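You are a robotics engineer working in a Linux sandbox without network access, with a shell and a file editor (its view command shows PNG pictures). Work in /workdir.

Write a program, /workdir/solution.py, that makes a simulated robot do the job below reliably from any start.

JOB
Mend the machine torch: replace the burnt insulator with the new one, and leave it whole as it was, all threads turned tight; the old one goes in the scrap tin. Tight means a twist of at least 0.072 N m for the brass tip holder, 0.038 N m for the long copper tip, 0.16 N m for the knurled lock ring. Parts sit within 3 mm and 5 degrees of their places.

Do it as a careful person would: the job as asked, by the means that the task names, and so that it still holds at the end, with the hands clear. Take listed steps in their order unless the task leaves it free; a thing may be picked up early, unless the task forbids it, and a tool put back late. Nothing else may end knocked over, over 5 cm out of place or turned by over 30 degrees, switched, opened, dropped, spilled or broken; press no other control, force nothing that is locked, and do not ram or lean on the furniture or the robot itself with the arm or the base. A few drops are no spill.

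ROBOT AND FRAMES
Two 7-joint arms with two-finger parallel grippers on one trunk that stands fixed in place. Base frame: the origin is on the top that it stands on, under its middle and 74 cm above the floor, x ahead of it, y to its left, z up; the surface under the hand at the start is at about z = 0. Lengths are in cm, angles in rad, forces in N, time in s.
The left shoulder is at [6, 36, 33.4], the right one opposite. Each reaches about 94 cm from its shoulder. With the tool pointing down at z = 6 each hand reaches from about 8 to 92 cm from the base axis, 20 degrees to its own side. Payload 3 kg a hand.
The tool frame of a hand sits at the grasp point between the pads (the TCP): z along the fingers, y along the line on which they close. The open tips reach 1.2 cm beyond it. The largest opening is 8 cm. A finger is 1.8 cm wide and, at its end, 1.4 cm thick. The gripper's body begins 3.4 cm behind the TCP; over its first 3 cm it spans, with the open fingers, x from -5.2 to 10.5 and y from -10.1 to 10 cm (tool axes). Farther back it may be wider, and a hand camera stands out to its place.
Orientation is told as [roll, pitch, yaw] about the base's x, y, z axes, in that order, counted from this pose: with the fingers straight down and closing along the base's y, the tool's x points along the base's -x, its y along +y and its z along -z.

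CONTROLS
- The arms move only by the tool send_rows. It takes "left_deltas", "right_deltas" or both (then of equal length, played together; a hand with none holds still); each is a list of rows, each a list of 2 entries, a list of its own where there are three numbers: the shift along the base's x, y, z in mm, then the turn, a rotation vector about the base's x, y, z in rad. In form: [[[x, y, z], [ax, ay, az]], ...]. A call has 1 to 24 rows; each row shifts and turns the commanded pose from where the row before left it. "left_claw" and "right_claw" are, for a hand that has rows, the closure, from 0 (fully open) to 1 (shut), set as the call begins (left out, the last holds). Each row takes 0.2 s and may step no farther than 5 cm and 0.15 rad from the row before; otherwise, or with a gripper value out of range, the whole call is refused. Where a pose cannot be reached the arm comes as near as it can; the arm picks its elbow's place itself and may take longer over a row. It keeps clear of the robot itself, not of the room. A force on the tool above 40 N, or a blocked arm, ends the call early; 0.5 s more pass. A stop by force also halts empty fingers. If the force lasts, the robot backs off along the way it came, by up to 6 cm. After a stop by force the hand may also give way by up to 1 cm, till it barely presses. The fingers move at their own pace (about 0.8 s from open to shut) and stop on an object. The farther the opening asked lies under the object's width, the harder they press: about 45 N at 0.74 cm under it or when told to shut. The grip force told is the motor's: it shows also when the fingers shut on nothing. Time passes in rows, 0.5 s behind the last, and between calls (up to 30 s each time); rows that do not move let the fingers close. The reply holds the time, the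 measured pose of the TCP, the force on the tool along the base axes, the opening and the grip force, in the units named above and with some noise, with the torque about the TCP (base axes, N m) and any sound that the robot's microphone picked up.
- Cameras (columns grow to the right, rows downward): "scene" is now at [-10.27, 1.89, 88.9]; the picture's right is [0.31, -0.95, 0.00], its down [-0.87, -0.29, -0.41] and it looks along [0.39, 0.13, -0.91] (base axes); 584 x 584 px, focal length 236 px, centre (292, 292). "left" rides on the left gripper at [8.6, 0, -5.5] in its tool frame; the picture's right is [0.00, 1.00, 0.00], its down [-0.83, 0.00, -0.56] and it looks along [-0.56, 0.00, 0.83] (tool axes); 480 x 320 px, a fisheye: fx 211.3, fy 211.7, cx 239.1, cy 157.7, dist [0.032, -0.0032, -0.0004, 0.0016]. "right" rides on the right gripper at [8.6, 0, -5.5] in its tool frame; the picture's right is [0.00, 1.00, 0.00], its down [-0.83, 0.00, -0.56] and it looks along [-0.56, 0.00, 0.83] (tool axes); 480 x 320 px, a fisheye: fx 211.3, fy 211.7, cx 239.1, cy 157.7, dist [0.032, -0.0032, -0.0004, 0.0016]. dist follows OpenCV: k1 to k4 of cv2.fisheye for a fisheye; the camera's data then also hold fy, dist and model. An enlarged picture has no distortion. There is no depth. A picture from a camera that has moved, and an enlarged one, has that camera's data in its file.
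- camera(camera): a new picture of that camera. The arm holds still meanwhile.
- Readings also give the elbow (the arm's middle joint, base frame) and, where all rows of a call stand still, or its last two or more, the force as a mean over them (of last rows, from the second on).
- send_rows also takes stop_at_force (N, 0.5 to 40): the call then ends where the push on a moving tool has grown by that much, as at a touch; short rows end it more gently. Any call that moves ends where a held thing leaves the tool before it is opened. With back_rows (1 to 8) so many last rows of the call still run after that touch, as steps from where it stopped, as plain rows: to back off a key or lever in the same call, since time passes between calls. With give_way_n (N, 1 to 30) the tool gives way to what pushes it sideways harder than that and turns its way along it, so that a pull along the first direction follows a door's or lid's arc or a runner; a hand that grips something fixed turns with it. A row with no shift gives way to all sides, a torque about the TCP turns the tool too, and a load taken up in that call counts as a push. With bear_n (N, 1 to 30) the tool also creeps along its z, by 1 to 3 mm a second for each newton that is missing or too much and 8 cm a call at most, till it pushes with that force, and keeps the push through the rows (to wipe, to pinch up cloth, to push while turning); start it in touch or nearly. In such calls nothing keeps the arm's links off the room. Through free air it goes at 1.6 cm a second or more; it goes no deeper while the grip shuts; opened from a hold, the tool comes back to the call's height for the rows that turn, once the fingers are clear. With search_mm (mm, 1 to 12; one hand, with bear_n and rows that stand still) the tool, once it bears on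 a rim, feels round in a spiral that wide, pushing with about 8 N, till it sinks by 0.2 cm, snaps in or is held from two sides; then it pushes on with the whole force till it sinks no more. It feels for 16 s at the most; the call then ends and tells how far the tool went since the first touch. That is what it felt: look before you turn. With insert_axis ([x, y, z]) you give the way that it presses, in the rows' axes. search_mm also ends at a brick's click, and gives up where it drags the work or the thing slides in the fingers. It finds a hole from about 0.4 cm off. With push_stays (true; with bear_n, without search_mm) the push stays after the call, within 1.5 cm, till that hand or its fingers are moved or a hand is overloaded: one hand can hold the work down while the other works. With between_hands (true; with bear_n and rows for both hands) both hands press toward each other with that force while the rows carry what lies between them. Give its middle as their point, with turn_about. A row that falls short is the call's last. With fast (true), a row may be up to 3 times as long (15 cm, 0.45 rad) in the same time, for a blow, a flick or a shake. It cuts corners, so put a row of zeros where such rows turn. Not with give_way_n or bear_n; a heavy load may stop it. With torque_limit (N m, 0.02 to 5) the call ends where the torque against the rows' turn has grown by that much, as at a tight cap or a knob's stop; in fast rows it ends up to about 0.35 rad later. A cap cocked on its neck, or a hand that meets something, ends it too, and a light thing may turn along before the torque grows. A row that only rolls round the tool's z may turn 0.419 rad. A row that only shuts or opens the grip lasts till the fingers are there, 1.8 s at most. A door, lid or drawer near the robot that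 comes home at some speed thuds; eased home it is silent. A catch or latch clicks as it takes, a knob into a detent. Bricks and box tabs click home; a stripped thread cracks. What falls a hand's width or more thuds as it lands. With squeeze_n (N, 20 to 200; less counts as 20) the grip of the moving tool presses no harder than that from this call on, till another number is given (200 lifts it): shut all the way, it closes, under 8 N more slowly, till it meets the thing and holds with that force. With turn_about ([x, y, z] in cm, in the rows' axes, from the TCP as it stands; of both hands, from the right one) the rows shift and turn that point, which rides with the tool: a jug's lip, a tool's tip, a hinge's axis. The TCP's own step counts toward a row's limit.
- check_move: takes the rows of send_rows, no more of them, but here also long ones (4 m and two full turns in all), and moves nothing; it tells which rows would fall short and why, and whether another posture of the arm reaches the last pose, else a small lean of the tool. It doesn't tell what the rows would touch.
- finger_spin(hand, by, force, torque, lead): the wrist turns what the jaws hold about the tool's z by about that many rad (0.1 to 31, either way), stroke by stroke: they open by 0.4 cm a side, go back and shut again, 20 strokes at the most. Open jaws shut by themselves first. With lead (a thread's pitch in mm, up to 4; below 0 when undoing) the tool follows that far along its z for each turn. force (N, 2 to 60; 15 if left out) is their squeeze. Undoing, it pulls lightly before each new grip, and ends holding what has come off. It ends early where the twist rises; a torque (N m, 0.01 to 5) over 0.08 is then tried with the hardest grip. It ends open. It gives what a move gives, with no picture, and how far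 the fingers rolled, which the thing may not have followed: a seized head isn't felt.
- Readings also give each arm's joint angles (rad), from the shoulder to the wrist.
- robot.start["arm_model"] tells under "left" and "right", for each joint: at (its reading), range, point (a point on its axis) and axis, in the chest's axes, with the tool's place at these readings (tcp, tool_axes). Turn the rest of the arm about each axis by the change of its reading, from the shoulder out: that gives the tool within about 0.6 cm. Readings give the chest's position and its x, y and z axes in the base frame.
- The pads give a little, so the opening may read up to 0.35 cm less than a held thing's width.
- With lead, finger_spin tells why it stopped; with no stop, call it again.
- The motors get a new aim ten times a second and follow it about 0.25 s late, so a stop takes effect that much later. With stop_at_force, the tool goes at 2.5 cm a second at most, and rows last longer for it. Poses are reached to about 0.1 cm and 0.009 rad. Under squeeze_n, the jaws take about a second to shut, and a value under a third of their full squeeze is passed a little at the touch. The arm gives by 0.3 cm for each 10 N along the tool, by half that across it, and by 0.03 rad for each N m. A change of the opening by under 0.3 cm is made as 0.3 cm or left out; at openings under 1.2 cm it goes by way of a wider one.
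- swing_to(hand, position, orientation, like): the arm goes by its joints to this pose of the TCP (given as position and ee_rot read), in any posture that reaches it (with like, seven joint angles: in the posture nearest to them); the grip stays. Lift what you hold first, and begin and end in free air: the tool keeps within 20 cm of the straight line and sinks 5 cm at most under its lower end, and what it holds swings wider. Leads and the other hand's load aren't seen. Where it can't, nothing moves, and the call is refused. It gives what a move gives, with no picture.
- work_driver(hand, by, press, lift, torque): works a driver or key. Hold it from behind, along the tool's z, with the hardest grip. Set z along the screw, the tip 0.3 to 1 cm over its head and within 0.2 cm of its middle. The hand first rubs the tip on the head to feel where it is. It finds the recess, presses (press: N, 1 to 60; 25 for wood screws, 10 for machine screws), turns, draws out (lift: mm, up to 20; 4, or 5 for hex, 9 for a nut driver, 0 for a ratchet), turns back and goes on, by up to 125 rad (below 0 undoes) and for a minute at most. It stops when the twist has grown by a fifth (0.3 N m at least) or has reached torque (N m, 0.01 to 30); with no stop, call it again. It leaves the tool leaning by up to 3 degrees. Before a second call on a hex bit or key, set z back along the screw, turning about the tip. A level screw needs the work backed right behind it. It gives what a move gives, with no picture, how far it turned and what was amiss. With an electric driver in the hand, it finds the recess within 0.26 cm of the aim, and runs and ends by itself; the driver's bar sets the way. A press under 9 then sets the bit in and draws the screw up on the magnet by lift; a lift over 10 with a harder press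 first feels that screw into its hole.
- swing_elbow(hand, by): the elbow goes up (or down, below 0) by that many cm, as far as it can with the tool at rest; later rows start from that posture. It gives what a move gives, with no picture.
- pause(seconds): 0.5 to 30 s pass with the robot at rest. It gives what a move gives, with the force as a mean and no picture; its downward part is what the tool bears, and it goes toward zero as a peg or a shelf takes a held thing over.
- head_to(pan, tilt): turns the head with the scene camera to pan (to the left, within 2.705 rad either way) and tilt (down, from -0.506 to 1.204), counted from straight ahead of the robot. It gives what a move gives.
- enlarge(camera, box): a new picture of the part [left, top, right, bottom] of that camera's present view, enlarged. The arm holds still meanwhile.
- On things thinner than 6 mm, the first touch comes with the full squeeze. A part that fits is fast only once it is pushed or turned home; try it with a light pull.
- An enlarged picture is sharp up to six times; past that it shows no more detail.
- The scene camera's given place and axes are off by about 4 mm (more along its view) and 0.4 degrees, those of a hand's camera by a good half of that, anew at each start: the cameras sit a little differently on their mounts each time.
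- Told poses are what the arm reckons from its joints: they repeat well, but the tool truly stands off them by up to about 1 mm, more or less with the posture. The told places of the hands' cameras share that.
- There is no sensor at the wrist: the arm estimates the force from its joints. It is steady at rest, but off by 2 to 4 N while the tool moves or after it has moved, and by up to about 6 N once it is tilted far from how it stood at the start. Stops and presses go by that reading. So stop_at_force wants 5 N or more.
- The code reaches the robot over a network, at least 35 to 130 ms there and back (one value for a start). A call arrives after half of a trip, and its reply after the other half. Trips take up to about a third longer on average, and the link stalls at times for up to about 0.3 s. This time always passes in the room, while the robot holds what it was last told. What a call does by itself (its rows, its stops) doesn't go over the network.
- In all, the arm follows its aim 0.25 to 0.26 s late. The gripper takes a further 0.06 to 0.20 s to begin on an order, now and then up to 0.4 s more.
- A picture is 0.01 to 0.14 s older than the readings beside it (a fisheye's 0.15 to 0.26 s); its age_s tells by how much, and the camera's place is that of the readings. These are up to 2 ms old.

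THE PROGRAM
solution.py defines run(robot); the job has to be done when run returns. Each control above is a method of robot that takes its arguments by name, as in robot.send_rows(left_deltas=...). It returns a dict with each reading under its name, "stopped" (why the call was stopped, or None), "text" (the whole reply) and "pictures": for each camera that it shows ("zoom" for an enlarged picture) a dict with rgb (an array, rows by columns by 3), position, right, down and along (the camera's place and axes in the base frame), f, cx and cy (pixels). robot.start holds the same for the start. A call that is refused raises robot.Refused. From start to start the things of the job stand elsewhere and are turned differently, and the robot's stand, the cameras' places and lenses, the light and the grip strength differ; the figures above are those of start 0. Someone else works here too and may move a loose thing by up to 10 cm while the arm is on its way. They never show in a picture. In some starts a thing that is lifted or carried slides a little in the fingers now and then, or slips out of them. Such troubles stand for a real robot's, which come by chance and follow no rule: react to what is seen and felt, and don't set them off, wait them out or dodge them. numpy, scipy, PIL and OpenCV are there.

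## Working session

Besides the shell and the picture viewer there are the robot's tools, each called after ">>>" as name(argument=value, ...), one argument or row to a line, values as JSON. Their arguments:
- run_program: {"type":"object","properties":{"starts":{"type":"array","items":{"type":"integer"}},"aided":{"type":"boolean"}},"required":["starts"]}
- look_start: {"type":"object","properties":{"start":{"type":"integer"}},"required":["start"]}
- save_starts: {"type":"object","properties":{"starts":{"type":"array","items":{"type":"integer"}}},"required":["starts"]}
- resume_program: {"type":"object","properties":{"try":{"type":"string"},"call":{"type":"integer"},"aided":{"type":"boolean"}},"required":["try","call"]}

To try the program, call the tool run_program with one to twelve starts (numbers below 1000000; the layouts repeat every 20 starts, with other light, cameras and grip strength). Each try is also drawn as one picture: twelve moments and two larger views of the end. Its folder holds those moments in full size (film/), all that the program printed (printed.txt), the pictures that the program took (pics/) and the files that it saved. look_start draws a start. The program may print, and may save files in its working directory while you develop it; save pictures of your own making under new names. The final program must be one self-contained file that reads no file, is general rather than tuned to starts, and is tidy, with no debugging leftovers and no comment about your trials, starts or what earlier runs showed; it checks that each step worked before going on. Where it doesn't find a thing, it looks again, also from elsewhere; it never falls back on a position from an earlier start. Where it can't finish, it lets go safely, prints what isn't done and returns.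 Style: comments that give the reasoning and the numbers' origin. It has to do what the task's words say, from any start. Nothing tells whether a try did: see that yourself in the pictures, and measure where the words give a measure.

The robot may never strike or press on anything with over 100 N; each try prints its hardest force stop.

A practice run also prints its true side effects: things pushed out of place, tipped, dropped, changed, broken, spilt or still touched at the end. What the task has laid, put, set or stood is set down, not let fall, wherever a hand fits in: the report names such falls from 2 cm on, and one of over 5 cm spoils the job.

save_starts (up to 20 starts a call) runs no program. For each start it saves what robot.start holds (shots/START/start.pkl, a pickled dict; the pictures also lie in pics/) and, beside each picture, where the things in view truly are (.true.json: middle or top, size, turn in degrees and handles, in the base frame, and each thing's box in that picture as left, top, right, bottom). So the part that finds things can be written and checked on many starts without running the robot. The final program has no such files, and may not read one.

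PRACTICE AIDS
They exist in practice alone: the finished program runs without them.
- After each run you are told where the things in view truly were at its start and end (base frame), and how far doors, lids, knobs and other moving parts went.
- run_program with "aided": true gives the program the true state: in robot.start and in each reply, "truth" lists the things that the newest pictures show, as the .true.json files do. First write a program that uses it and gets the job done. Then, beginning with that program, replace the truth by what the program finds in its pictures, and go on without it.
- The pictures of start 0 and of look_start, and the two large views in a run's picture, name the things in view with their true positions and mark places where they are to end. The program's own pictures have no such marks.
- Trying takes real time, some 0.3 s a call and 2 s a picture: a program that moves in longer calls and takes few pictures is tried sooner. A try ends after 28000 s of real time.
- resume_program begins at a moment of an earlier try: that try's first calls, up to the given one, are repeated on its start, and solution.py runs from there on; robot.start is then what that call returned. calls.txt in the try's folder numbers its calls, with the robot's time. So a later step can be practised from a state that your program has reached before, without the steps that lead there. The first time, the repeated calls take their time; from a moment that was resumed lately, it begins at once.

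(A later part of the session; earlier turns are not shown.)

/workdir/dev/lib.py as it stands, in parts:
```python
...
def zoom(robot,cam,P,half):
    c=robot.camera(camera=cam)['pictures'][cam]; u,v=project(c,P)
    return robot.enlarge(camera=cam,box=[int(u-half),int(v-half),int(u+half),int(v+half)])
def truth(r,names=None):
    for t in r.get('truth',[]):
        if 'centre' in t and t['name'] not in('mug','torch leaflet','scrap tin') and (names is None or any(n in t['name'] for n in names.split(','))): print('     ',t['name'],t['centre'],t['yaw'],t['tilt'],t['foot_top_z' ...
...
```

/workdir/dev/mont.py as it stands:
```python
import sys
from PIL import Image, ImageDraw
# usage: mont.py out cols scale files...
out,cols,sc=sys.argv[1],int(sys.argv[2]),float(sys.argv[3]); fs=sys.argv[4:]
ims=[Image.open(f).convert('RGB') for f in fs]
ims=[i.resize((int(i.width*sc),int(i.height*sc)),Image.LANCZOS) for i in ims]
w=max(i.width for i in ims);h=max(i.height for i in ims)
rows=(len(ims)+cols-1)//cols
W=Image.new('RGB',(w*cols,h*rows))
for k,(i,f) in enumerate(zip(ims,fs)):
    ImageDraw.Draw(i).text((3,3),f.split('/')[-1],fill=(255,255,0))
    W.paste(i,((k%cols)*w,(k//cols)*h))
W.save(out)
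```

>>> run_program(
  starts=[2],
  aided=true,
)

```text
start 2: the program ran to its end; ended at 1 s after 10 calls; force stops 0; side effects: none; picture: runs/011_start2/film.png
truly, at the start (base frame, cm): new insulator middle [11.0, -12.4, 0.5], turned 93.0 degrees; long copper nozzle middle [27.0, -7.0, 9.8], turned -90.0 degrees; long copper tip middle [27.0, -7.0, 12.5], turned -90.0 degrees; knurled lock ring middle [27.0, -7.0, 5.4], turned -90.0 degrees; scrap tin top [31.2, 7.7, 0.4], turned -104.0 degrees; torch leaflet middle [55.0, -14.9, 13.3], turned -79.0 degrees; scrap tin middle [31.2, 7.7, 1.5], turned -104.0 degrees
truly, at the end (base frame, cm): new insulator middle [11.0, -12.4, 0.5], turned 93.0 degrees; long copper nozzle middle [27.0, -7.0, 9.8], turned -90.0 degrees; long copper tip middle [27.0, -7.0, 12.5], turned -90.0 degrees; knurled lock ring middle [27.0, -7.0, 5.4], turned -90.0 degrees; scrap tin top [31.2, 7.7, 0.4], turned -104.0 degrees; torch leaflet middle [55.0, -14.9, 13.3], turned -79.0 degrees; scrap tin middle [31.2, 7.7, 1.5], turned -104.0 degrees
.3], 'size': [42.0, 19.3, 26.5], 'yaw': -79.0, 'tilt': 0, 'foot_top_z': [0.0, 26.5]}, {'name': 'scrap tin', 'centre': [31.2, 7.7, 1.5], 'size': [12.0, 10.0, 3.0], 'yaw': -104.0, 'tilt': 0, 'foot_top_z': [0.0, 3.0]}], 'pictures': {}} right hand would fall short: row 1, 2 (row 1: the arm would meet the robot's body; short by 13.3 cm and 0.0 rad; no clear posture reaches the last pose from here; it does with the tool turned by [-0.192, 0.192, 0.0] rad about the base axes)
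right [26.5, 26.5, 1.8] {'stopped': None, 'every row is in reach': '', 'truth': [{'name': 'new insulator', 'centre': [11.0, -12.4, 0.5], 'size': [2.0, 1.9, 1.0], 'yaw': 93.0, 'tilt': 0, 'foot_top_z': [0.0, 1.0]}, {'name': 'long copper nozzle', 'centre': [27.0, -7.0, 9.8], 'size': [3.1, 2.9, 8.8], 'yaw': -90.0, 'tilt': 0, 'foot_top_z': [5.4, 14.2]}, {'name': 'long copper tip', 'centre': [27.0, -7.0, 12.5], 'size': [1.0, 1.0, 2.9], 'yaw': -90.0, 'tilt': 0, 'foot_top_z': [11.1, 14.0]}, {'name': 'knurled lock ring', 'centre': [27.0, -7.0, 5.4], 'size': [3.9, 3.7, 1.7], 'yaw': -90.0, 'tilt': 0, 'foot_top_z': [4.5, 6.2]}, {'name': 'scrap tin', 'top': [31.2, 7.7, 0.4], 'size': [10.8, 8.8], 'yaw': -104.0}, {'name': 'torch leaflet', 'centre': [55.0, -14.9, 13.3], 'size': [42.0, 19.3, 26.5], 'yaw': -79.0, 'tilt': 0, 'foot_top_z': [0.0, 26.5]}, {'name': 'scrap tin', 'centre': [31.2, 7.7, 1.5], 'size': [12.0, 10.0, 3.0], 'yaw': -104.0, 'tilt': 0, 'foot_top_z': [0.0, 3.0]}], 'pictures': {}} every row is in reach
right [16, 10, 1.4] {'stopped': None, 'every row is in reach': '', 'truth': [{'name': 'new insulator', 'centre': [11.0, -12.4, 0.5], 'size': [2.0, 1.9, 1.0], 'yaw': 93.0, 'tilt': 0, 'foot_top_z': [0.0, 1.0]}, {'name': 'long copper nozzle', 'centre': [27.0, -7.0, 9.8], 'size': [3.1, 2.9, 8.8], 'yaw': -90.0, 'tilt': 0, 'foot_top_z': [5.4, 14.2]}, {'name': 'long copper tip', 'centre': [27.0, -7.0, 12.5], 'size': [1.0, 1.0, 2.9], 'yaw': -90.0, 'tilt': 0, 'foot_top_z': [11.1, 14.0]}, {'name': 'knurled lock ring', 'centre': [27.0, -7.0, 5.4], 'size': [3.9, 3.7, 1.7], 'yaw': -90.0, 'tilt': 0, 'foot_top_z': [4.5, 6.2]}, {'name': 'scrap tin', 'top': [31.2, 7.7, 0.4], 'size': [10.8, 8.8], 'yaw': -104.0}, {'name': 'torch leaflet', 'centre': [55.0, -14.9, 13.3], 'size': [42.0, 19.3, 26.5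], 'yaw': -79.0, 'tilt': 0, 'foot_top_z': [0.0, 26.5]}, {'name': 'scrap tin', 'centre': [31.2, 7.7, 1.5], 'size': [12.0, 10.0, 3.0], 'yaw': -104.0, 'tilt': 0, 'foot_top_z': [0.0, 3.0]}], 'pictures': {}} every row is in reach
```

```bash
cd /workdir; cat runs/011*/printed.txt
```

```text
left [11, -12.4, 1.4] {'stopped': None, 'every row is in reach': '', 'truth': [{'name': 'new insulator', 'centre': [11.0, -12.4, 0.5], 'size': [2.0, 1.9, 1.0], 'yaw': 93.0, 'tilt': 0, 'foot_top_z': [0.0, 1.0]}, {'name': 'long copper nozzle', 'centre': [27.0, -7.0, 9.8], 'size': [3.1, 2.9, 8.8], 'yaw': -90.0, 'tilt': 0, 'foot_top_z': [5.4, 14.2]}, {'name': 'long copper tip', 'centre': [27.0, -7.0, 12.5], 'size': [1.0, 1.0, 2.9], 'yaw': -90.0, 'tilt': 0, 'foot_top_z': [11.1, 14.0]}, {'name': 'knurled lock ring', 'centre': [27.0, -7.0, 5.4], 'size': [3.9, 3.7, 1.7], 'yaw': -90.0, 'tilt': 0, 'foot_top_z': [4.5, 6.2]}, {'name': 'scrap tin', 'top': [31.2, 7.7, 0.4], 'size': [10.8, 8.8], 'yaw': -104.0}, {'name': 'torch leaflet', 'centre': [55.0, -14.9, 13.3], 'size': [42.0, 19.3, 26.5], 'yaw': -79.0, 'tilt': 0, 'foot_top_z': [0.0, 26.5]}, {'name': 'scrap tin', 'centre': [31.2, 7.7, 1.5], 'size': [12.0, 10.0, 3.0], 'yaw': -104.0, 'tilt': 0, 'foot_top_z': [0.0, 3.0]}], 'pictures': {}} every row is in reach
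left [5, -12, 1.4] {'stopped': None, 'left hand would fall short': 'row 1, 2 (row 1: the arm would meet the other arm; short by 2.2 cm and 0.0 rad; no clear posture reaches the last pose from here; it does with the tool turned by [0.0, 0.262, 0.0] rad about the base axes)', 'truth': [{'name': 'new insulator', 'centre': [11.0, -12.4, 0.5], 'size': [2.0, 1.9, 1.0], 'yaw': 93.0, 'tilt': 0, 'foot_top_z': [0.0, 1.0]}, {'name': 'long copper nozzle', 'centre': [27.0, -7.0, 9.8], 'size': [3.1, 2.9, 8.8], 'yaw': -90.0, 'tilt': 0, 'foot_top_z': [5.4, 14.2]}, {'name': 'long copper tip', 'centre': [27.0, -7.0, 12.5], 'size': [1.0, 1.0, 2.9], 'yaw': -90.0, 'tilt': 0, 'foot_top_z': [11.1, 14.0]}, {'name': 'knurled lock ring', 'centre': [27.0, -7.0, 5.4], 'size': [3.9, 3.7, 1.7], 'yaw': -90.0, 'tilt': 0, 'foot_top_z': [4.5, 6.2]}, {'name': 'scrap tin', 'top': [31.2, 7.7, 0.4], 'size': [10.8, 8.8], 'yaw': -104.0}, {'name': 'torch leaflet', 'centre': [55.0, -14.9, 13.3], 'size': [42.0, 19.3, 26.5], 'yaw': -79.0, 'tilt': 0, 'foot_top_z': [0.0, 26.5]}, {'name': 'scrap tin', 'centre': [31.2, 7.7, 1.5], 'size': [12.0, 10.0, 3.0], 'yaw': -104.0, 'tilt': 0, 'foot_top_z': [0.0, 3.0]}], 'pictures': {}} left hand would fall short: row 1, 2 (row 1: the arm would meet the other arm; short by 2.2 cm and 0.0 rad; no clear posture reaches the last pose from here; it does with the tool turned by [0.0, 0.262, 0.0] rad about the base axes)
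left [26.5, 26.5, 1.8] {'stopped': None, 'left hand would fall short': 'row 1, 2 (row 1: joint 2, 4 at its end (1 is at the shoulder); short by 1.7 cm and 0.0 rad; another posture of the arm reaches the last pose)', 'truth': [{'name': 'new insulator', 'centre': [11.0, -12.4, 0.5], 'size': [2.0, 1.9, 1.0], 'yaw': 93.0, 'tilt': 0, 'foot_top_z': [0.0, 1.0]}, {'name': 'long copper nozzle', 'centre': [27.0, -7.0, 9.8], 'size': [3.1, 2.9, 8.8], 'yaw': -90.0, 'tilt': 0, 'foot_top_z': [5.4, 14.2]}, {'name': 'long copper tip', 'centre': [27.0, -7.0, 12.5], 'size': [1.0, 1.0, 2.9], 'yaw': -90.0, 'tilt': 0, 'foot_top_z': [11.1, 14.0]}, {'name': 'knurled lock ring', 'centre': [27.0, -7.0, 5.4], 'size': [3.9, 3.7, 1.7], 'yaw': -90.0, 'tilt': 0, 'foot_top_z': [4.5, 6.2]}, {'name': 'scrap tin', 'top': [31.2, 7.7, 0.4], 'size': [10.8, 8.8], 'yaw': -104.0}, {'name': 'torch leaflet', 'centre': [55.0, -14.9, 13.3], 'size': [42.0, 19.3, 26.5], 'yaw': -79.0, 'tilt': 0, 'foot_top_z': [0.0, 26.5]}, {'name': 'scrap tin', 'centre': [31.2, 7.7, 1.5], 'size': [12.0, 10.0, 3.0], 'yaw': -104.0, 'tilt': 0, 'foot_top_z': [0.0, 3.0]}], 'pictures': {}} left hand would fall short: row 1, 2 (row 1: joint 2, 4 at its end (1 is at the shoulder); short by 1.7 cm and 0.0 rad; another posture of the arm reaches the last pose)
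left [22, 28, 1.8] {'stopped': None, 'left hand would fall short': 'row 1, 2 (row 1: joint 2, 4 at its end (1 is at the shoulder); short by 6.0 cm and 0.0 rad; no clear posture reaches the last pose from here; it does with the tool turned by [0.0, 0.524, 0.0] rad about the base axes)', 'truth': [{'name': 'new insulator', 'centre': [11.0, -12.4, 0.5], 'size': [2.0, 1.9, 1.0], 'yaw': 93.0, 'tilt': 0, 'foot_top_z': [0.0, 1.0]}, {'name': 'long copper nozzle', 'centre': [27.0, -7.0, 9.8], 'size': [3.1, 2.9, 8.8], 'yaw': -90.0, 'tilt': 0, 'foot_top_z': [5.4, 14.2]}, {'name': 'long copper tip', 'centre': [27.0, -7.0, 12.5], 'size': [1.0, 1.0, 2.9], 'yaw': -90.0, 'tilt': 0, 'foot_top_z': [11.1, 14.0]}, {'name': 'knurled lock ring', 'centre': [27.0, -7.0, 5.4], 'size': [3.9, 3.7, 1.7], 'yaw': -90.0, 'tilt': 0, 'foot_top_z': [4.5, 6.2]}, {'name': 'scrap tin', 'top': [31.2, 7.7, 0.4], 'size': [10.8, 8.8], 'yaw': -104.0}, {'name': 'torch leaflet', 'centre': [55.0, -14.9, 13.3], 'size': [42.0, 19.3, 26.5], 'yaw': -79.0, 'tilt': 0, 'foot_top_z': [0.0, 26.5]}, {'name': 'scrap tin', 'centre': [31.2, 7.7, 1.5], 'size': [12.0, 10.0, 3.0], 'yaw': -104.0, 'tilt': 0, 'foot_top_z': [0.0, 3.0]}], 'pictures': {}} left hand would fall short: row 1, 2 (row 1: joint 2, 4 at its end (1 is at the shoulder); short by 6.0 cm and 0.0 rad; no clear posture reaches the last pose from here; it does with the tool turned by [0.0, 0.524, 0.0] rad about the base axes)
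left [10, 5, 1.4] {'stopped': None, 'every row is in reach': '', 'truth': [{'name': 'new insulator', 'centre': [11.0, -12.4, 0.5], 'size': [2.0, 1.9, 1.0], 'yaw': 93.0, 'tilt': 0, 'foot_top_z': [0.0, 1.0]}, {'name': 'long copper nozzle', 'centre': [27.0, -7.0, 9.8], 'size': [3.1, 2.9, 8.8], 'yaw': -90.0, 'tilt': 0, 'foot_top_z': [5.4, 14.2]}, {'name': 'long copper tip', 'centre': [27.0, -7.0, 12.5], 'size': [1.0, 1.0, 2.9], 'yaw': -90.0, 'tilt': 0, 'foot_top_z': [11.1, 14.0]}, {'name': 'knurled lock ring', 'centre': [27.0, -7.0, 5.4], 'size': [3.9, 3.7, 1.7], 'yaw': -90.0, 'tilt': 0, 'foot_top_z': [4.5, 6.2]}, {'name': 'scrap tin', 'top': [31.2, 7.7, 0.4], 'size': [10.8, 8.8], 'yaw': -104.0}, {'name': 'torch leaflet', 'centre': [55.0, -14.9, 13.3], 'size': [42.0, 19.3, 26.5], 'yaw': -79.0, 'tilt': 0, 'foot_top_z': [0.0, 26.5]}, {'name': 'scrap tin', 'centre': [31.2, 7.7, 1.5], 'size': [12.0, 10.0, 3.0], 'yaw': -104.0, 'tilt': 0, 'foot_top_z': [0.0, 3.0]}], 'pictures': {}} every row is in reach
right [11, -12.4, 1.4] {'stopped': None, 'right hand would fall short': 'row 1, 2 (row 1: joint 2, 4 at its end (1 is at the shoulder); short by 12.6 cm and 0.0 rad; another posture of the arm reaches the last pose)', 'truth': [{'name': 'new insulator', 'centre': [11.0, -12.4, 0.5], 'size': [2.0, 1.9, 1.0], 'yaw': 93.0, 'tilt': 0, 'foot_top_z': [0.0, 1.0]}, {'name': 'long copper nozzle', 'centre': [27.0, -7.0, 9.8], 'size': [3.1, 2.9, 8.8], 'yaw': -90.0, 'tilt': 0, 'foot_top_z': [5.4, 14.2]}, {'name': 'long copper tip', 'centre': [27.0, -7.0, 12.5], 'size': [1.0, 1.0, 2.9], 'yaw': -90.0, 'tilt': 0, 'foot_top_z': [11.1, 14.0]}, {'name': 'knurled lock ring', 'centre': [27.0, -7.0, 5.4], 'size': [3.9, 3.7, 1.7], 'yaw': -90.0, 'tilt': 0, 'foot_top_z': [4.5, 6.2]}, {'name': 'scrap tin',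 'top': [31.2, 7.7, 0.4], 'size': [10.8, 8.8], 'yaw': -104.0}, {'name': 'torch leaflet', 'centre': [55.0, -14.9, 13.3], 'size': [42.0, 19.3, 26.5], 'yaw': -79.0, 'tilt': 0, 'foot_top_z': [0.0, 26.5]}, {'name': 'scrap tin', 'centre': [31.2, 7.7, 1.5], 'size': [12.0, 10.0, 3.0], 'yaw': -104.0, 'tilt': 0, 'foot_top_z': [0.0, 3.0]}], 'pictures': {}} right hand would fall short: row 1, 2 (row 1: joint 2, 4 at its end (1 is at the shoulder); short by 12.6 cm and 0.0 rad; another posture of the arm reaches the last pose)
right [18.2, -18.4, 1.4] {'stopped': None, 'right hand would fall short': 'row 1, 2 (row 1: joint 2, 4 at its end (1 is at the shoulder); short by 8.2 cm and 0.0 rad; another posture of the arm reaches the last pose)', 'truth': [{'name': 'new insulator', 'centre': [11.0, -12.4, 0.5], 'size': [2.0, 1.9, 1.0], 'yaw': 93.0, 'tilt': 0, 'foot_top_z': [0.0, 1.0]}, {'name': 'long copper nozzle', 'centre': [27.0, -7.0, 9.8], 'size': [3.1, 2.9, 8.8], 'yaw': -90.0, 'tilt': 0, 'foot_top_z': [5.4, 14.2]}, {'name': 'long copper tip', 'centre': [27.0, -7.0, 12.5], 'size': [1.0, 1.0, 2.9], 'yaw': -90.0, 'tilt': 0, 'foot_top_z': [11.1, 14.0]}, {'name': 'knurled lock ring', 'centre': [27.0, -7.0, 5.4], 'size': [3.9, 3.7, 1.7], 'yaw': -90.0, 'tilt': 0, 'foot_top_z': [4.5, 6.2]}, {'name': 'scrap tin', 'top': [31.2, 7.7, 0.4], 'size': [10.8, 8.8], 'yaw': -104.0}, {'name': 'torch leaflet', 'centre': [55.0, -14.9, 13.3], 'size': [42.0, 19.3, 26.5], 'yaw': -79.0, 'tilt': 0, 'foot_top_z': [0.0, 26.5]}, {'name': 'scrap tin', 'centre': [31.2, 7.7, 1.5], 'size': [12.0, 10.0, 3.0], 'yaw': -104.0, 'tilt': 0, 'foot_top_z': [0.0, 3.0]}], 'pictures': {}} right hand would fall short: row 1, 2 (row 1: joint 2, 4 at its end (1 is at the shoulder); short by 8.2 cm and 0.0 rad; another posture of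 the arm reaches the last pose)
right [16, -22, 1.4] {'stopped': None, 'right hand would fall short': "row 1, 2 (row 1: the arm would meet the robot's body; short by 13.3 cm and 0.0 rad; no clear posture reaches the last pose from here; it does with the tool turned by [-0.192, 0.192, 0.0] rad about the base axes)", 'truth': [{'name': 'new insulator', 'centre': [11.0, -12.4, 0.5], 'size': [2.0, 1.9, 1.0], 'yaw': 93.0, 'tilt': 0, 'foot_top_z': [0.0, 1.0]}, {'name': 'long copper nozzle', 'centre': [27.0, -7.0, 9.8], 'size': [3.1, 2.9, 8.8], 'yaw': -90.0, 'tilt': 0, 'foot_top_z': [5.4, 14.2]}, {'name': 'long copper tip', 'centre': [27.0, -7.0, 12.5], 'size': [1.0, 1.0, 2.9], 'yaw': -90.0, 'tilt': 0, 'foot_top_z': [11.1, 14.0]}, {'name': 'knurled lock ring', 'centre': [27.0, -7.0, 5.4], 'size': [3.9, 3.7, 1.7], 'yaw': -90.0, 'tilt': 0, 'foot_top_z': [4.5, 6.2]}, {'name': 'scrap tin', 'top': [31.2, 7.7, 0.4], 'size': [10.8, 8.8], 'yaw': -104.0}, {'name': 'torch leaflet', 'centre': [55.0, -14.9, 13.3], 'size': [42.0, 19.3, 26.5], 'yaw': -79.0, 'tilt': 0, 'foot_top_z': [0.0, 26.5]}, {'name': 'scrap tin', 'centre': [31.2, 7.7, 1.5], 'size': [12.0, 10.0, 3.0], 'yaw': -104.0, 'tilt': 0, 'foot_top_z': [0.0, 3.0]}], 'pictures': {}} right hand would fall short: row 1, 2 (row 1: the arm would meet the robot's body; short by 13.3 cm and 0.0 rad; no clear posture reaches the last pose from here; it does with the tool turned by [-0.192, 0.192, 0.0] rad about the base axes)
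right [26.5, 26.5, 1.8] {'stopped': None, 'every row is in reach': '', 'truth': [{'name': 'new insulator', 'centre': [11.0, -12.4, 0.5], 'size': [2.0, 1.9, 1.0], 'yaw': 93.0, 'tilt': 0, 'foot_top_z': [0.0, 1.0]}, {'name': 'long copper nozzle', 'centre': [27.0, -7.0, 9.8], 'size': [3.1, 2.9, 8.8], 'yaw': -90.0, 'tilt': 0, 'foot_top_z': [5.4, 14.2]}, {'name': 'long copper tip', 'centre': [27.0, -7.0, 12.5], 'size': [1.0, 1.0, 2.9], 'yaw': -90.0, 'tilt': 0, 'foot_top_z': [11.1, 14.0]}, {'name': 'knurled lock ring', 'centre': [27.0, -7.0, 5.4], 'size': [3.9, 3.7, 1.7], 'yaw': -90.0, 'tilt': 0, 'foot_top_z': [4.5, 6.2]}, {'name': 'scrap tin', 'top': [31.2, 7.7, 0.4], 'size': [10.8, 8.8], 'yaw': -104.0}, {'name': 'torch leaflet', 'centre': [55.0, -14.9, 13.3], 'size': [42.0, 19.3, 26.5], 'yaw': -79.0, 'tilt': 0, 'foot_top_z': [0.0, 26.5]}, {'name': 'scrap tin', 'centre': [31.2, 7.7, 1.5], 'size': [12.0, 10.0, 3.0], 'yaw': -104.0, 'tilt': 0, 'foot_top_z': [0.0, 3.0]}], 'pictures': {}} every row is in reach
right [16, 10, 1.4] {'stopped': None, 'every row is in reach': '', 'truth': [{'name': 'new insulator', 'centre': [11.0, -12.4, 0.5], 'size': [2.0, 1.9, 1.0], 'yaw': 93.0, 'tilt': 0, 'foot_top_z': [0.0, 1.0]}, {'name': 'long copper nozzle', 'centre': [27.0, -7.0, 9.8], 'size': [3.1, 2.9, 8.8], 'yaw': -90.0, 'tilt': 0, 'foot_top_z': [5.4, 14.2]}, {'name': 'long copper tip', 'centre': [27.0, -7.0, 12.5], 'size': [1.0, 1.0, 2.9], 'yaw': -90.0, 'tilt': 0, 'foot_top_z': [11.1, 14.0]}, {'name': 'knurled lock ring', 'centre': [27.0, -7.0, 5.4], 'size': [3.9, 3.7, 1.7], 'yaw': -90.0, 'tilt': 0, 'foot_top_z': [4.5, 6.2]}, {'name': 'scrap tin', 'top': [31.2, 7.7, 0.4], 'size': [10.8, 8.8], 'yaw': -104.0}, {'name': 'torch leaflet', 'centre': [55.0, -14.9, 13.3], 'size': [42.0, 19.3, 26.5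], 'yaw': -79.0, 'tilt': 0, 'foot_top_z': [0.0, 26.5]}, {'name': 'scrap tin', 'centre': [31.2, 7.7, 1.5], 'size': [12.0, 10.0, 3.0], 'yaw': -104.0, 'tilt': 0, 'foot_top_z': [0.0, 3.0]}], 'pictures': {}} every row is in reach
```

View /tmp/m.png

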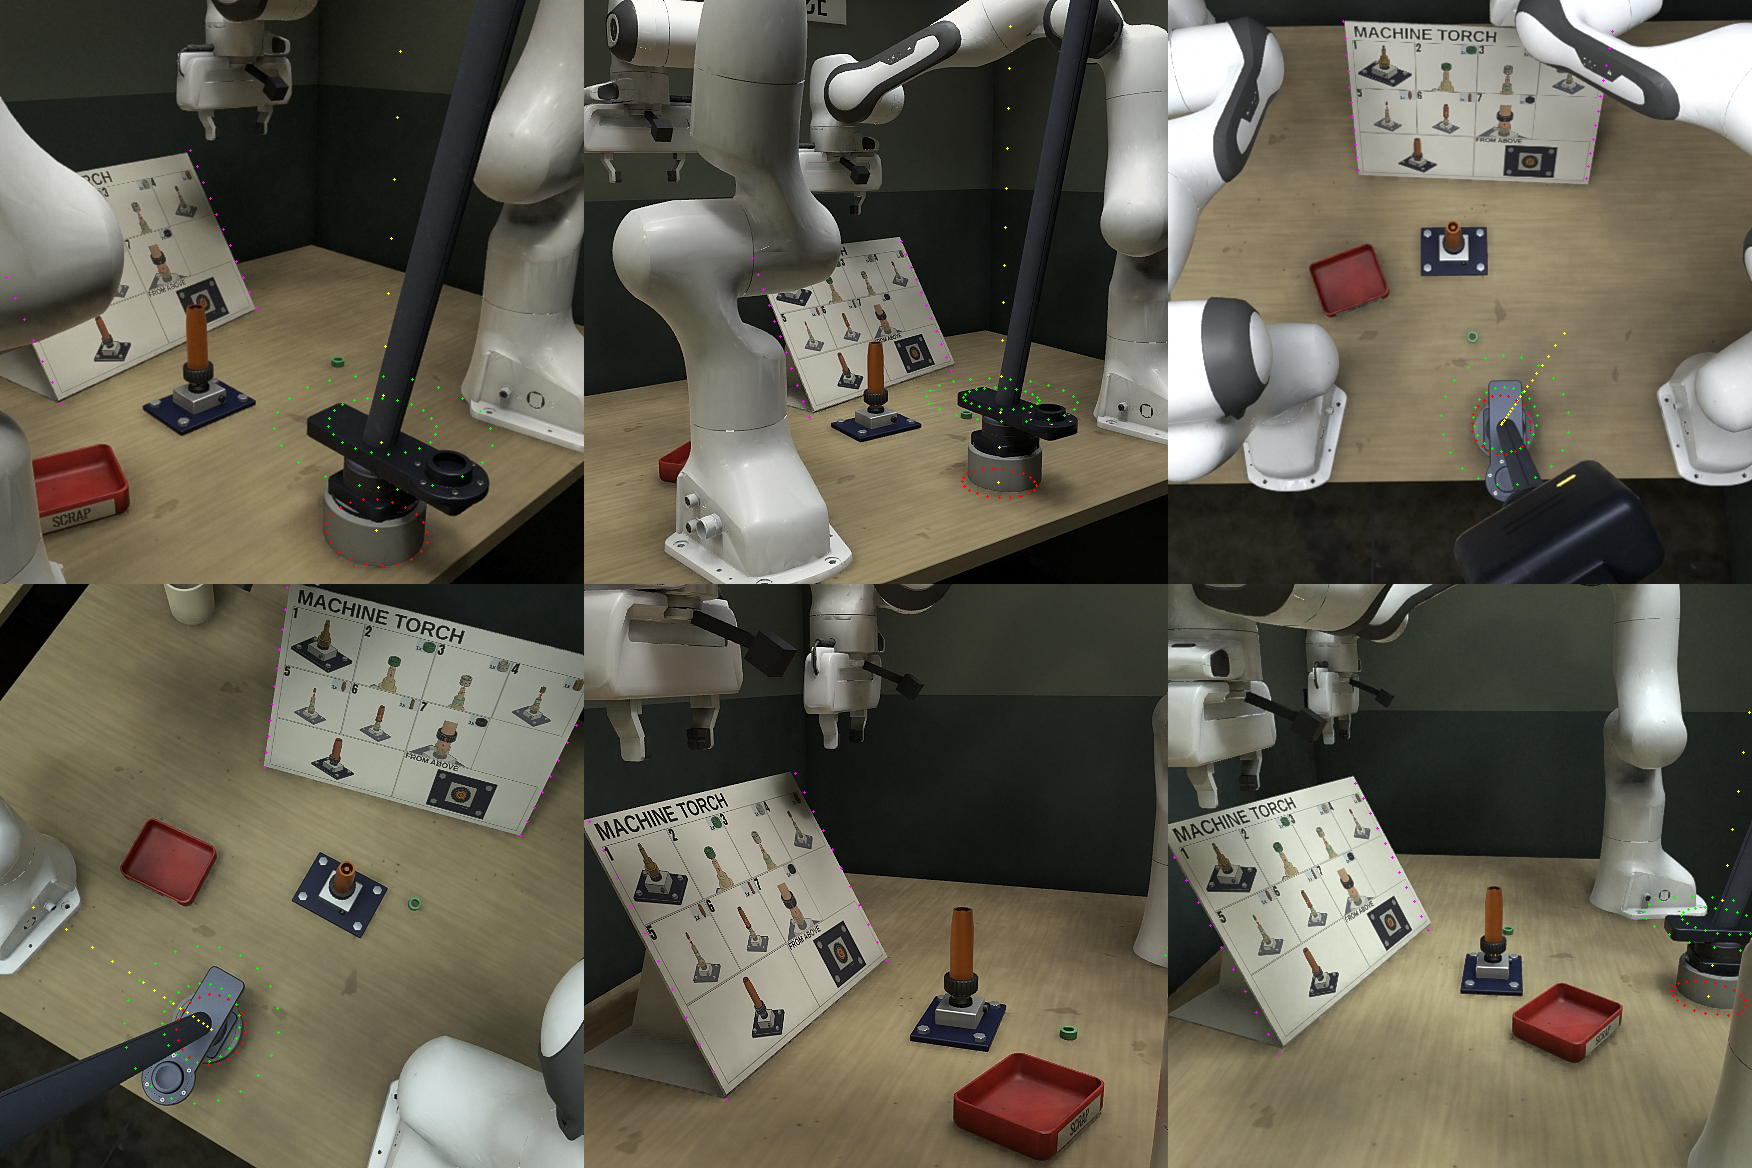

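```bash
cd /workdir
cat > dev/job.py <<'EOF'
import numpy as np
from scipy.spatial.transform import Rotation

UP = np.array([0.0, 0.0, 1.0])
TURN = 2 * np.pi
DOWN_AXES = np.diag([-1.0, 1.0, -1.0])


class GiveUp(Exception):
    pass


def wrap(a):
    return (a + np.pi) % TURN - np.pi


def tool_axes(yaw, pitch=0.0):
    return Rotation.from_euler("yz", [pitch, yaw]).as_matrix() @ DOWN_AXES


def at(xy, z):
    return np.array([xy[0], xy[1], z], float)


class Arm:
    def __init__(self, robot, side):
        self.robot, self.side = robot, side
        self.sign = 1 if side == "left" else -1
        self.base = np.array(robot.start["arm_model"][side]["point"][0][:2])
        self.read(robot.start)
        self.yaw = 0.0
        self.opening = 8.0
        self.sync()

    def read(self, reply):
        s = self.side
        self.reply = reply
        self.pos = np.array(reply[s + "_position"])
        self.axes = Rotation.from_euler("xyz", reply[s + "_ee_rot"]).as_matrix() @ DOWN_AXES
        self.force = np.array(reply[s + "_contact_force"])
        self.torque = np.array(reply[s + "_torque"])
        self.width = reply[s + "_width"]
        self.joints = reply[s + "_joint angles"]
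        return reply

    def sync(self, near=None):
        self.aim, self.aim_axes = self.pos.copy(), self.axes.copy()
        y = self.axes[:, 1]
        near = self.yaw if near is None else near
        self.yaw = near + wrap(np.arctan2(-y[0], y[1]) - near)
        z = Rotation.from_euler("z", -self.yaw).apply(self.axes[:, 2])
        self.pitch = np.arctan2(-z[0], -z[2])

    def heading(self, xy):
        d = np.asarray(xy)[:2] - self.base
        return np.arctan2(d[1], d[0])

    def reach(self, xy):
        return np.linalg.norm(np.asarray(xy)[:2] - self.base)

    def yaw_range(self, xy, margin=0.3):
        lo, hi = (-3.65, 2.08) if self.sign > 0 else (-2.08, 3.65)
        return self.heading(xy) + lo + margin, self.heading(xy) + hi - margin

    def line(self, a, b, step=4.0, turn=0.14):
        """poses from a to b (x,y,z,yaw,pitch)"""
        a, b = np.asarray(a, float), np.asarray(b, float)
        n = max(1, int(np.ceil(max(np.linalg.norm(b[:3] - a[:3]) / step, np.linalg.norm(b[3:] - a[3:]) / turn))))
        return [a + (b - a) * k / n for k in range(1, n + 1)]

    @property
    def pose(self):
        return np.r_[self.aim, self.yaw, self.pitch]

    def rows(self, poses):
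        p, R, rows = self.aim.copy(), self.aim_axes.copy(), []
        for q in poses:
            shift = np.round((q[:3] - p) * 10, 1)
            turn = np.round(Rotation.from_matrix(tool_axes(q[3], q[4]) @ R.T).as_rotvec(), 3)
            if np.abs(turn).max() < 0.0015:
                turn *= 0
            p, R = p + shift / 10, Rotation.from_rotvec(turn).as_matrix() @ R
            rows.append([shift.tolist(), turn.tolist()])
        return rows, p, R

    def play(self, poses, opening=None, **options):
        if opening is not None:
            self.opening = opening
        for k in range(0, len(poses), 24):
            part = poses[k:k + 24]
            rows, p, R = self.rows(part)
            reply = self.read(self.robot.send_rows(**{self.side + "_deltas": rows, self.side + "_claw": 1 - self.opening / 8}, **options))
            off = np.linalg.norm(self.pos - p) > 1.0 or Rotation.from_matrix(self.axes @ R.T).magnitude() > 0.08
            if reply["stopped"] or off:
                near = min(part, key=lambda q: np.linalg.norm(q[:3] - self.pos) + 10 * Rotation.from_matrix(tool_axes(q[3], q[4]) @ self.axes.T).magnitude())
                self.sync(near[3])
                return False
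            self.aim, self.aim_axes, self.yaw, self.pitch = p, R, part[-1][3], part[-1][4]
        return True

    def move(self, pos=None, yaw=None, pitch=None, step=4.0, rest=0, opening=None, **options):
        goal = np.r_[self.aim if pos is None else pos, self.yaw if yaw is None else yaw, self.pitch if pitch is None else pitch]
        poses = self.line(self.pose, goal, step)
        return self.play(poses + [goal] * rest, opening, **options)

    def grip(self, opening, squeeze=25):
        self.play([self.pose], opening, squeeze_n=squeeze)
        return self.width

    def travel(self, goal, yaw, height, pitch=0.0, step=4.0, opening=None):
        a = self.pose
        z = max(height, a[2], goal[2])
        stops = [np.r_[a[:2], z, a[3:]], np.r_[goal[:2], z, yaw, pitch], np.r_[goal, yaw, pitch]]
        poses = []
        for b in stops:
            if np.abs(b - a).max() > 0.02:
                poses += self.line(a, b, step) + [b]
                a = b
        if not self.play(poses or [a], opening):
            raise GiveUp(f"the {self.side} arm did not get to {np.round(goal, 1)}: {self.reply['stopped']}")
EOF
cat > dev/wrap.py <<'EOF'
import pickle, time, numpy as np
SKIP=('left_','right_','chest','head','time_s','left joints','right joints','taken')
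SHORT={'new insulator':'new','gas diffuser':'dif','long copper nozzle':'noz','brass tip holder':'hol','long copper tip':'tip','knurled lock ring':'ring','burnt insulator':'old','scrap tin':'tin','torch leaflet':'leaf','mug':'mug'}
class Proxy:
    def __init__(s,robot,n=0):
        s._r=robot; s.start=robot.start; s.Refused=robot.Refused; s.n=n; s.f=open('log.txt','w'); s.truth={}; s._truth(robot.start)
    def _truth(s,r):
        out=[]
        for t in r.get('truth') or []:
            if 'centre' in t:
                k=SHORT.get(t['name'],t['name']); o=s.truth.get(k)
                if o is None or (o['centre'],o['yaw'],o['tilt'])!=(t['centre'],t['yaw'],t['tilt']): out.append(f"{k}{t['centre']} y{t['yaw']:.0f} t{t['tilt']}")
                s.truth[k]=t
        return ' '.join(out).replace(', ',',')
    def note(s,*a): print('#',*a,file=s.f,flush=True)
    def __getattr__(s,name):
        def call(**kw):
            r=getattr(s._r,name)(**kw); s.n+=1
            h='left' if 'left_deltas' in kw or kw.get('hand')=='left' or kw.get('camera')=='left' else 'right'
            o={k:(round(v,2) if isinstance(v,float) else v) for k,v in kw.items() if not k.endswith(('_deltas','_claw')) and k not in('hand','like')}
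            line=f"{s.n} {name[:6]} {h[0]}"
            if h+'_position' in r and name not in('camera','enlarge','check_move'):
                f=lambda k:str(r[h+k]).replace(', ',',')
                line+=f" t{r['time_s']} p{f('_position')} e{f('_ee_rot')} F{f('_contact_force')} T{f('_torque')} w{r[h+'_width']} g{r[h+'_finger_force']}"
            ex=[l[:160] for l in r['text'].split('\n') if not l.startswith(SKIP) and name!='enlarge']
            print(line,' '.join(f'{k}={v}' for k,v in o.items()),'|'.join(ex),s._truth(r),file=s.f,flush=True)
            return r
        return call
EOF
cat > solution.py <<'EOF'
import sys; sys.path.insert(0,'/workdir/dev')
from job import *
from wrap import Proxy
import lib
def run(robot):
    robot=Proxy(robot,231)
    robot.start['arm_model']=lib.pickle.load(open('/workdir/shots/0/start.pkl','rb'))['arm_model']
    A=Arm(robot,'right'); A.sync(4.1); A.opening=0
    T=np.array([32,-2.])
    def snap(P,half,name):
        r=lib.zoom(robot,'right',P,half); lib.pickle.dump((r['pictures']['zoom'],A.pos,A.axes),open(name+'.pkl','wb'))
    A.travel([22,6,3],0,16); A.move([22,6,1],step=.25,stop_at_force=6)
    A.grip(3); A.travel([*T,12],0,15,opening=3.4); A.move([*T,9.45],step=1.5,rest=1); snap([*T,9.4],45,'a')
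    A.grip(0,20); A.move([*T,10],step=.2,rest=2)
    A.travel([28,12,3],0,15,step=3); snap(A.pos,45,'held2'); A.move([28,12,.9],step=.25,stop_at_force=6)
    A.grip(3.4); A.travel([*T,11],0,15); A.move([*T,8.4],step=1.5,rest=1); snap([*T,8.4],45,'b')
    A.grip(0,20); A.move([*T,9],step=.2,rest=2)
    A.travel([37.6,26,4],0,15,step=3);snap(A.pos,45,'held3'); A.move([37.6,26,1],step=.25,stop_at_force=6)
    A.grip(3.2); A.travel([24,-2,10],0,15,pitch=-.44,opening=8)
    snap([*T,8],36,'d'); snap([*T,9.6],16,'e')
    A.travel([*T,13],0,17); snap([*T,9],40,'f')
    A.travel([20,-12.7,4],0,15); snap([19.9,-12.7,.5],25,'g')
    A.move([20,-12.7,1.4],step=1,opening=3.4); A.grip(0,20)
    A.travel([*T,12.4],0,15,step=3); snap([*T,11],45,'h')
    A.move([*T,8.0],step=.4,stop_at_force=6); A.grip(3.2)
    A.travel([28,12,4],0,15); A.move([28,12,1.45],step=1); A.grip(0,20)
    A.travel([*T,12.4],0,15,step=3); A.move([*T,9.0],step=.4,stop_at_force=6); A.grip(3.2)
    A.travel([22,6,6],0,15,opening=3); A.move([22,6,1.5],step=1); A.grip(0,20)
    A.travel([*T,12.8],3.5,15,step=3); snap([*T,11.5],45,'i')
EOF
```

```text
(no output)
```

>>> resume_program(
  try="009_start0",
  call=231,
  aided=true,
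)

```text
start 0: the program ran to its end; ended at 570 s after 57 calls; force stops 0; side effects: tr holder is still touched; picture: runs/012_start0/film.png
truly, at the start (base frame, cm): long copper nozzle middle [32.0, -2.0, 9.8], turned -90.0 degrees; knurled lock ring middle [32.0, -2.0, 5.4], turned -90.0 degrees; scrap tin top [37.6, 26.0, 0.4], turned -59.0 degrees; torch leaflet middle [52.7, -10.3, 13.3], turned -73.0 degrees; mug middle [66.0, 46.0, 4.8], turned 50.0 degrees; scrap tin middle [37.6, 26.0, 1.5], turned -59.0 degrees
truly, at the end (base frame, cm): new insulator middle [32.0, -2.0, 7.5], turned 111.0 degrees; gas diffuser middle [32.0, -2.0, 8.8], turned -88.0 degrees; long copper nozzle middle [29.9, -22.2, 4.4], turned -90.0 degrees; brass tip holder middle [31.8, -2.2, 12.4], turned -70.0 degrees; long copper tip middle [31.8, -2.2, 14.3], turned -70.0 degrees; knurled lock ring middle [29.9, -22.3, 0.9], turned -19.0 degrees; burnt insulator middle [37.6, 26.0, 0.9], turned -90.0 degrees; scrap tin top [37.6, 26.0, 0.4], turned -59.0 degrees; torch leaflet middle [52.7, -10.3, 13.3], turned -73.0 degrees; scrap tin middle [37.6, 26.0, 1.5], turned -59.0 degrees; mug middle [66.0, 46.0, 4.8], turned 50.0 degrees
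```

```bash
cd /workdir/runs/012*/; grep -vE '^[0-9]+ (camera|enlarg)' log.txt | sed -E 's/ e\[[^]]*\]//; s/ T\[[^]]*\]//; s/stopped in row.*far a[a-z ]*/STOP /; s/stopped in row.*lies on the[^[]* /STOP /' | cut -c1-200; tail -1 calls.txt;  python3 ../../dev/mont.py /tmp/m.png 5 .8 pics/*zoom.png
```

```text
232 send_r r t483.2 p[24.67,3.85,16.0] F[1.0,0.3,0.6] w1.56 g26.5   hol[24.7,3.8,15.2] y152 t1 tip[24.7,3.8,17.1] y152 t1
233 send_r r t486.6 p[22.05,5.96,2.99] F[0.3,0.6,0.4] w1.56 g26.0   hol[22.2,5.8,2.3] y90 t1 tip[22.1,5.8,4.1] y90 t1
234 send_r r t488.5 p[22.0,5.96,1.84] F[1.7,0.0,-0.7] w1.56 g26.7 stop_at_force=6 STOP [22.1,5.8,1.1] y90 t0 tip[22.1,5.8,3.0] y90 t0
235 send_r r t489.4 p[22.04,5.99,1.83] F[0.0,0.2,0.9] w2.96 g0.0 squeeze_n=25  hol[22.2,5.9,1.1] y90 t0 tip[22.2,5.9,3.0] y90 t0
236 send_r r t492.6 p[32.04,-2.0,12.02] F[1.3,1.0,0.2] w3.38 g0.0   
237 send_r r t493.7 p[32.01,-2.01,9.37] F[0.0,0.8,0.4] w3.38 g0.0   
240 send_r r t495.6 p[32.0,-1.95,9.4] F[-0.4,4.0,0.8] w1.92 g17.2 squeeze_n=20  dif[32.0,-2.1,8.8] y-90 t0 old[32.0,-2.1,7.5] y-90 t0
241 send_r r t497.1 p[32.01,-1.93,9.98] F[-0.5,-0.8,-1.4] w1.92 g17.2   dif[32.0,-2.1,9.4] y-90 t0
242 send_r r t500.9 p[27.99,12.02,3.0] F[-0.8,1.2,0.0] w1.92 g17.1   dif[27.9,12.0,2.5] y-90 t0
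245 send_r r t503.4 p[28.02,11.98,1.32] F[-0.4,1.1,-0.2] w1.92 g17.2 stop_at_force=6 STOP [27.9,12.0,0.8] y-90 t0
246 send_r r t504.6 p[28.02,11.98,1.31] F[-0.4,1.0,-0.1] w3.43 g0.0 squeeze_n=25  
247 send_r r t507.9 p[32.02,-1.96,10.99] F[0.0,0.1,-0.6] w3.43 g0.2   
248 send_r r t509.0 p[31.96,-1.97,8.36] F[1.3,-0.4,0.9] w3.43 g0.0   
251 send_r r t511.0 p[32.0,-1.98,8.35] F[0.7,0.5,1.9] w1.9 g17.3 squeeze_n=20  old[32.0,-2.0,7.5] y-90 t0
252 send_r r t512.7 p[32.03,-1.97,8.95] F[0.4,-1.4,-0.4] w1.9 g17.1   old[32.1,-2.0,8.1] y-90 t0
253 send_r r t517.4 p[37.62,26.03,3.97] F[0.7,-1.3,0.6] w1.9 g17.6   old[37.6,26.0,3.1] y-90 t0
256 send_r r t520.2 p[37.63,26.04,1.75] F[0.2,1.8,0.3] w1.9 g17.1 stop_at_force=6 STOP [37.6,26.0,0.9] y-90 t0
257 send_r r t521.5 p[37.63,26.04,1.74] F[0.2,1.8,0.0] w3.2 g0.1 squeeze_n=25  
258 send_r r t526.1 p[24.01,-2.0,9.96] F[-0.1,-0.1,0.8] w8.01 g0.1   
263 send_r r t529.2 p[31.93,-2.01,13.02] F[0.2,0.5,0.4] w8.01 g0.1   
266 send_r r t532.6 p[19.98,-12.71,4.0] F[0.6,0.3,0.5] w8.01 g0.2   
269 send_r r t533.9 p[19.97,-12.68,1.37] F[-0.4,-0.4,2.0] w5.51 g0.0   
270 send_r r t536.4 p[20.01,-12.67,1.39] F[-0.2,0.4,0.3] w1.87 g17.3 squeeze_n=20  new[19.9,-12.8,0.5] y115 t0
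271 send_r r t540.0 p[31.93,-2.04,12.38] F[1.0,-0.4,-0.3] w1.87 g17.3   new[31.8,-2.2,11.5] y115 t0
274 send_r r t541.7 p[32.01,-1.99,10.98] F[1.3,-0.4,1.7] w1.87 g17.0 stop_at_force=6 STOP [31.8,-2.1,10.1] y114 t2
275 send_r r t543.0 p[32.01,-1.99,10.98] F[0.4,-0.9,1.2] w3.17 g0.0 squeeze_n=25  new[32.0,-2.0,7.5] y111 t0
276 send_r r t545.9 p[27.93,11.94,3.95] F[1.0,0.7,0.6] w3.17 g0.0   
277 send_r r t547.1 p[27.93,11.92,1.39] F[-0.1,-0.1,0.7] w3.17 g0.1   
278 send_r r t548.6 p[27.93,11.92,1.4] F[-0.2,-0.1,0.7] w1.92 g17.5 squeeze_n=20  dif[27.9,11.8,0.8] y-90 t0
279 send_r r t552.0 p[31.97,-2.02,12.34] F[-0.4,-0.2,2.4] w1.92 g18.1   dif[31.9,-2.1,11.8] y-90 t0
280 send_r r t554.0 p[32.03,-1.91,10.43] F[1.0,0.1,0.4] w1.92 g18.1 stop_at_force=6 STOP [32.0,-2.0,9.8] y-90 t0
281 send_r r t555.2 p[31.96,-2.03,10.44] F[0.0,1.9,0.9] w3.22 g0.1 squeeze_n=25  dif[32.0,-2.0,8.8] y-88 t0
282 send_r r t558.2 p[21.95,5.89,5.97] F[0.5,0.5,0.8] w2.91 g0.0   
283 send_r r t559.8 p[21.98,5.91,1.48] F[0.7,-0.7,0.8] w2.91 g0.1   
284 send_r r t561.5 p[21.9,5.86,1.47] F[1.5,1.2,1.3] w1.59 g17.5 squeeze_n=20  hol[22.2,5.7,1.1] y90 t0 tip[22.2,5.7,3.0] y90 t0
285 send_r r t566.9 p[29.11,0.17,15.02] F[0.3,0.0,-1.2] w1.59 g17.8   hol[29.0,0.2,14.6] y-126 t1 tip[29.0,0.2,16.4] y-126 t1
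286 send_r r t569.5 p[31.97,-2.14,12.82] F[-0.7,0.4,0.7] w1.59 g17.5   hol[31.8,-2.2,12.4] y-70 t1 tip[31.8,-2.2,14.3] y-70 t1
288 569.6 s enlarge
```

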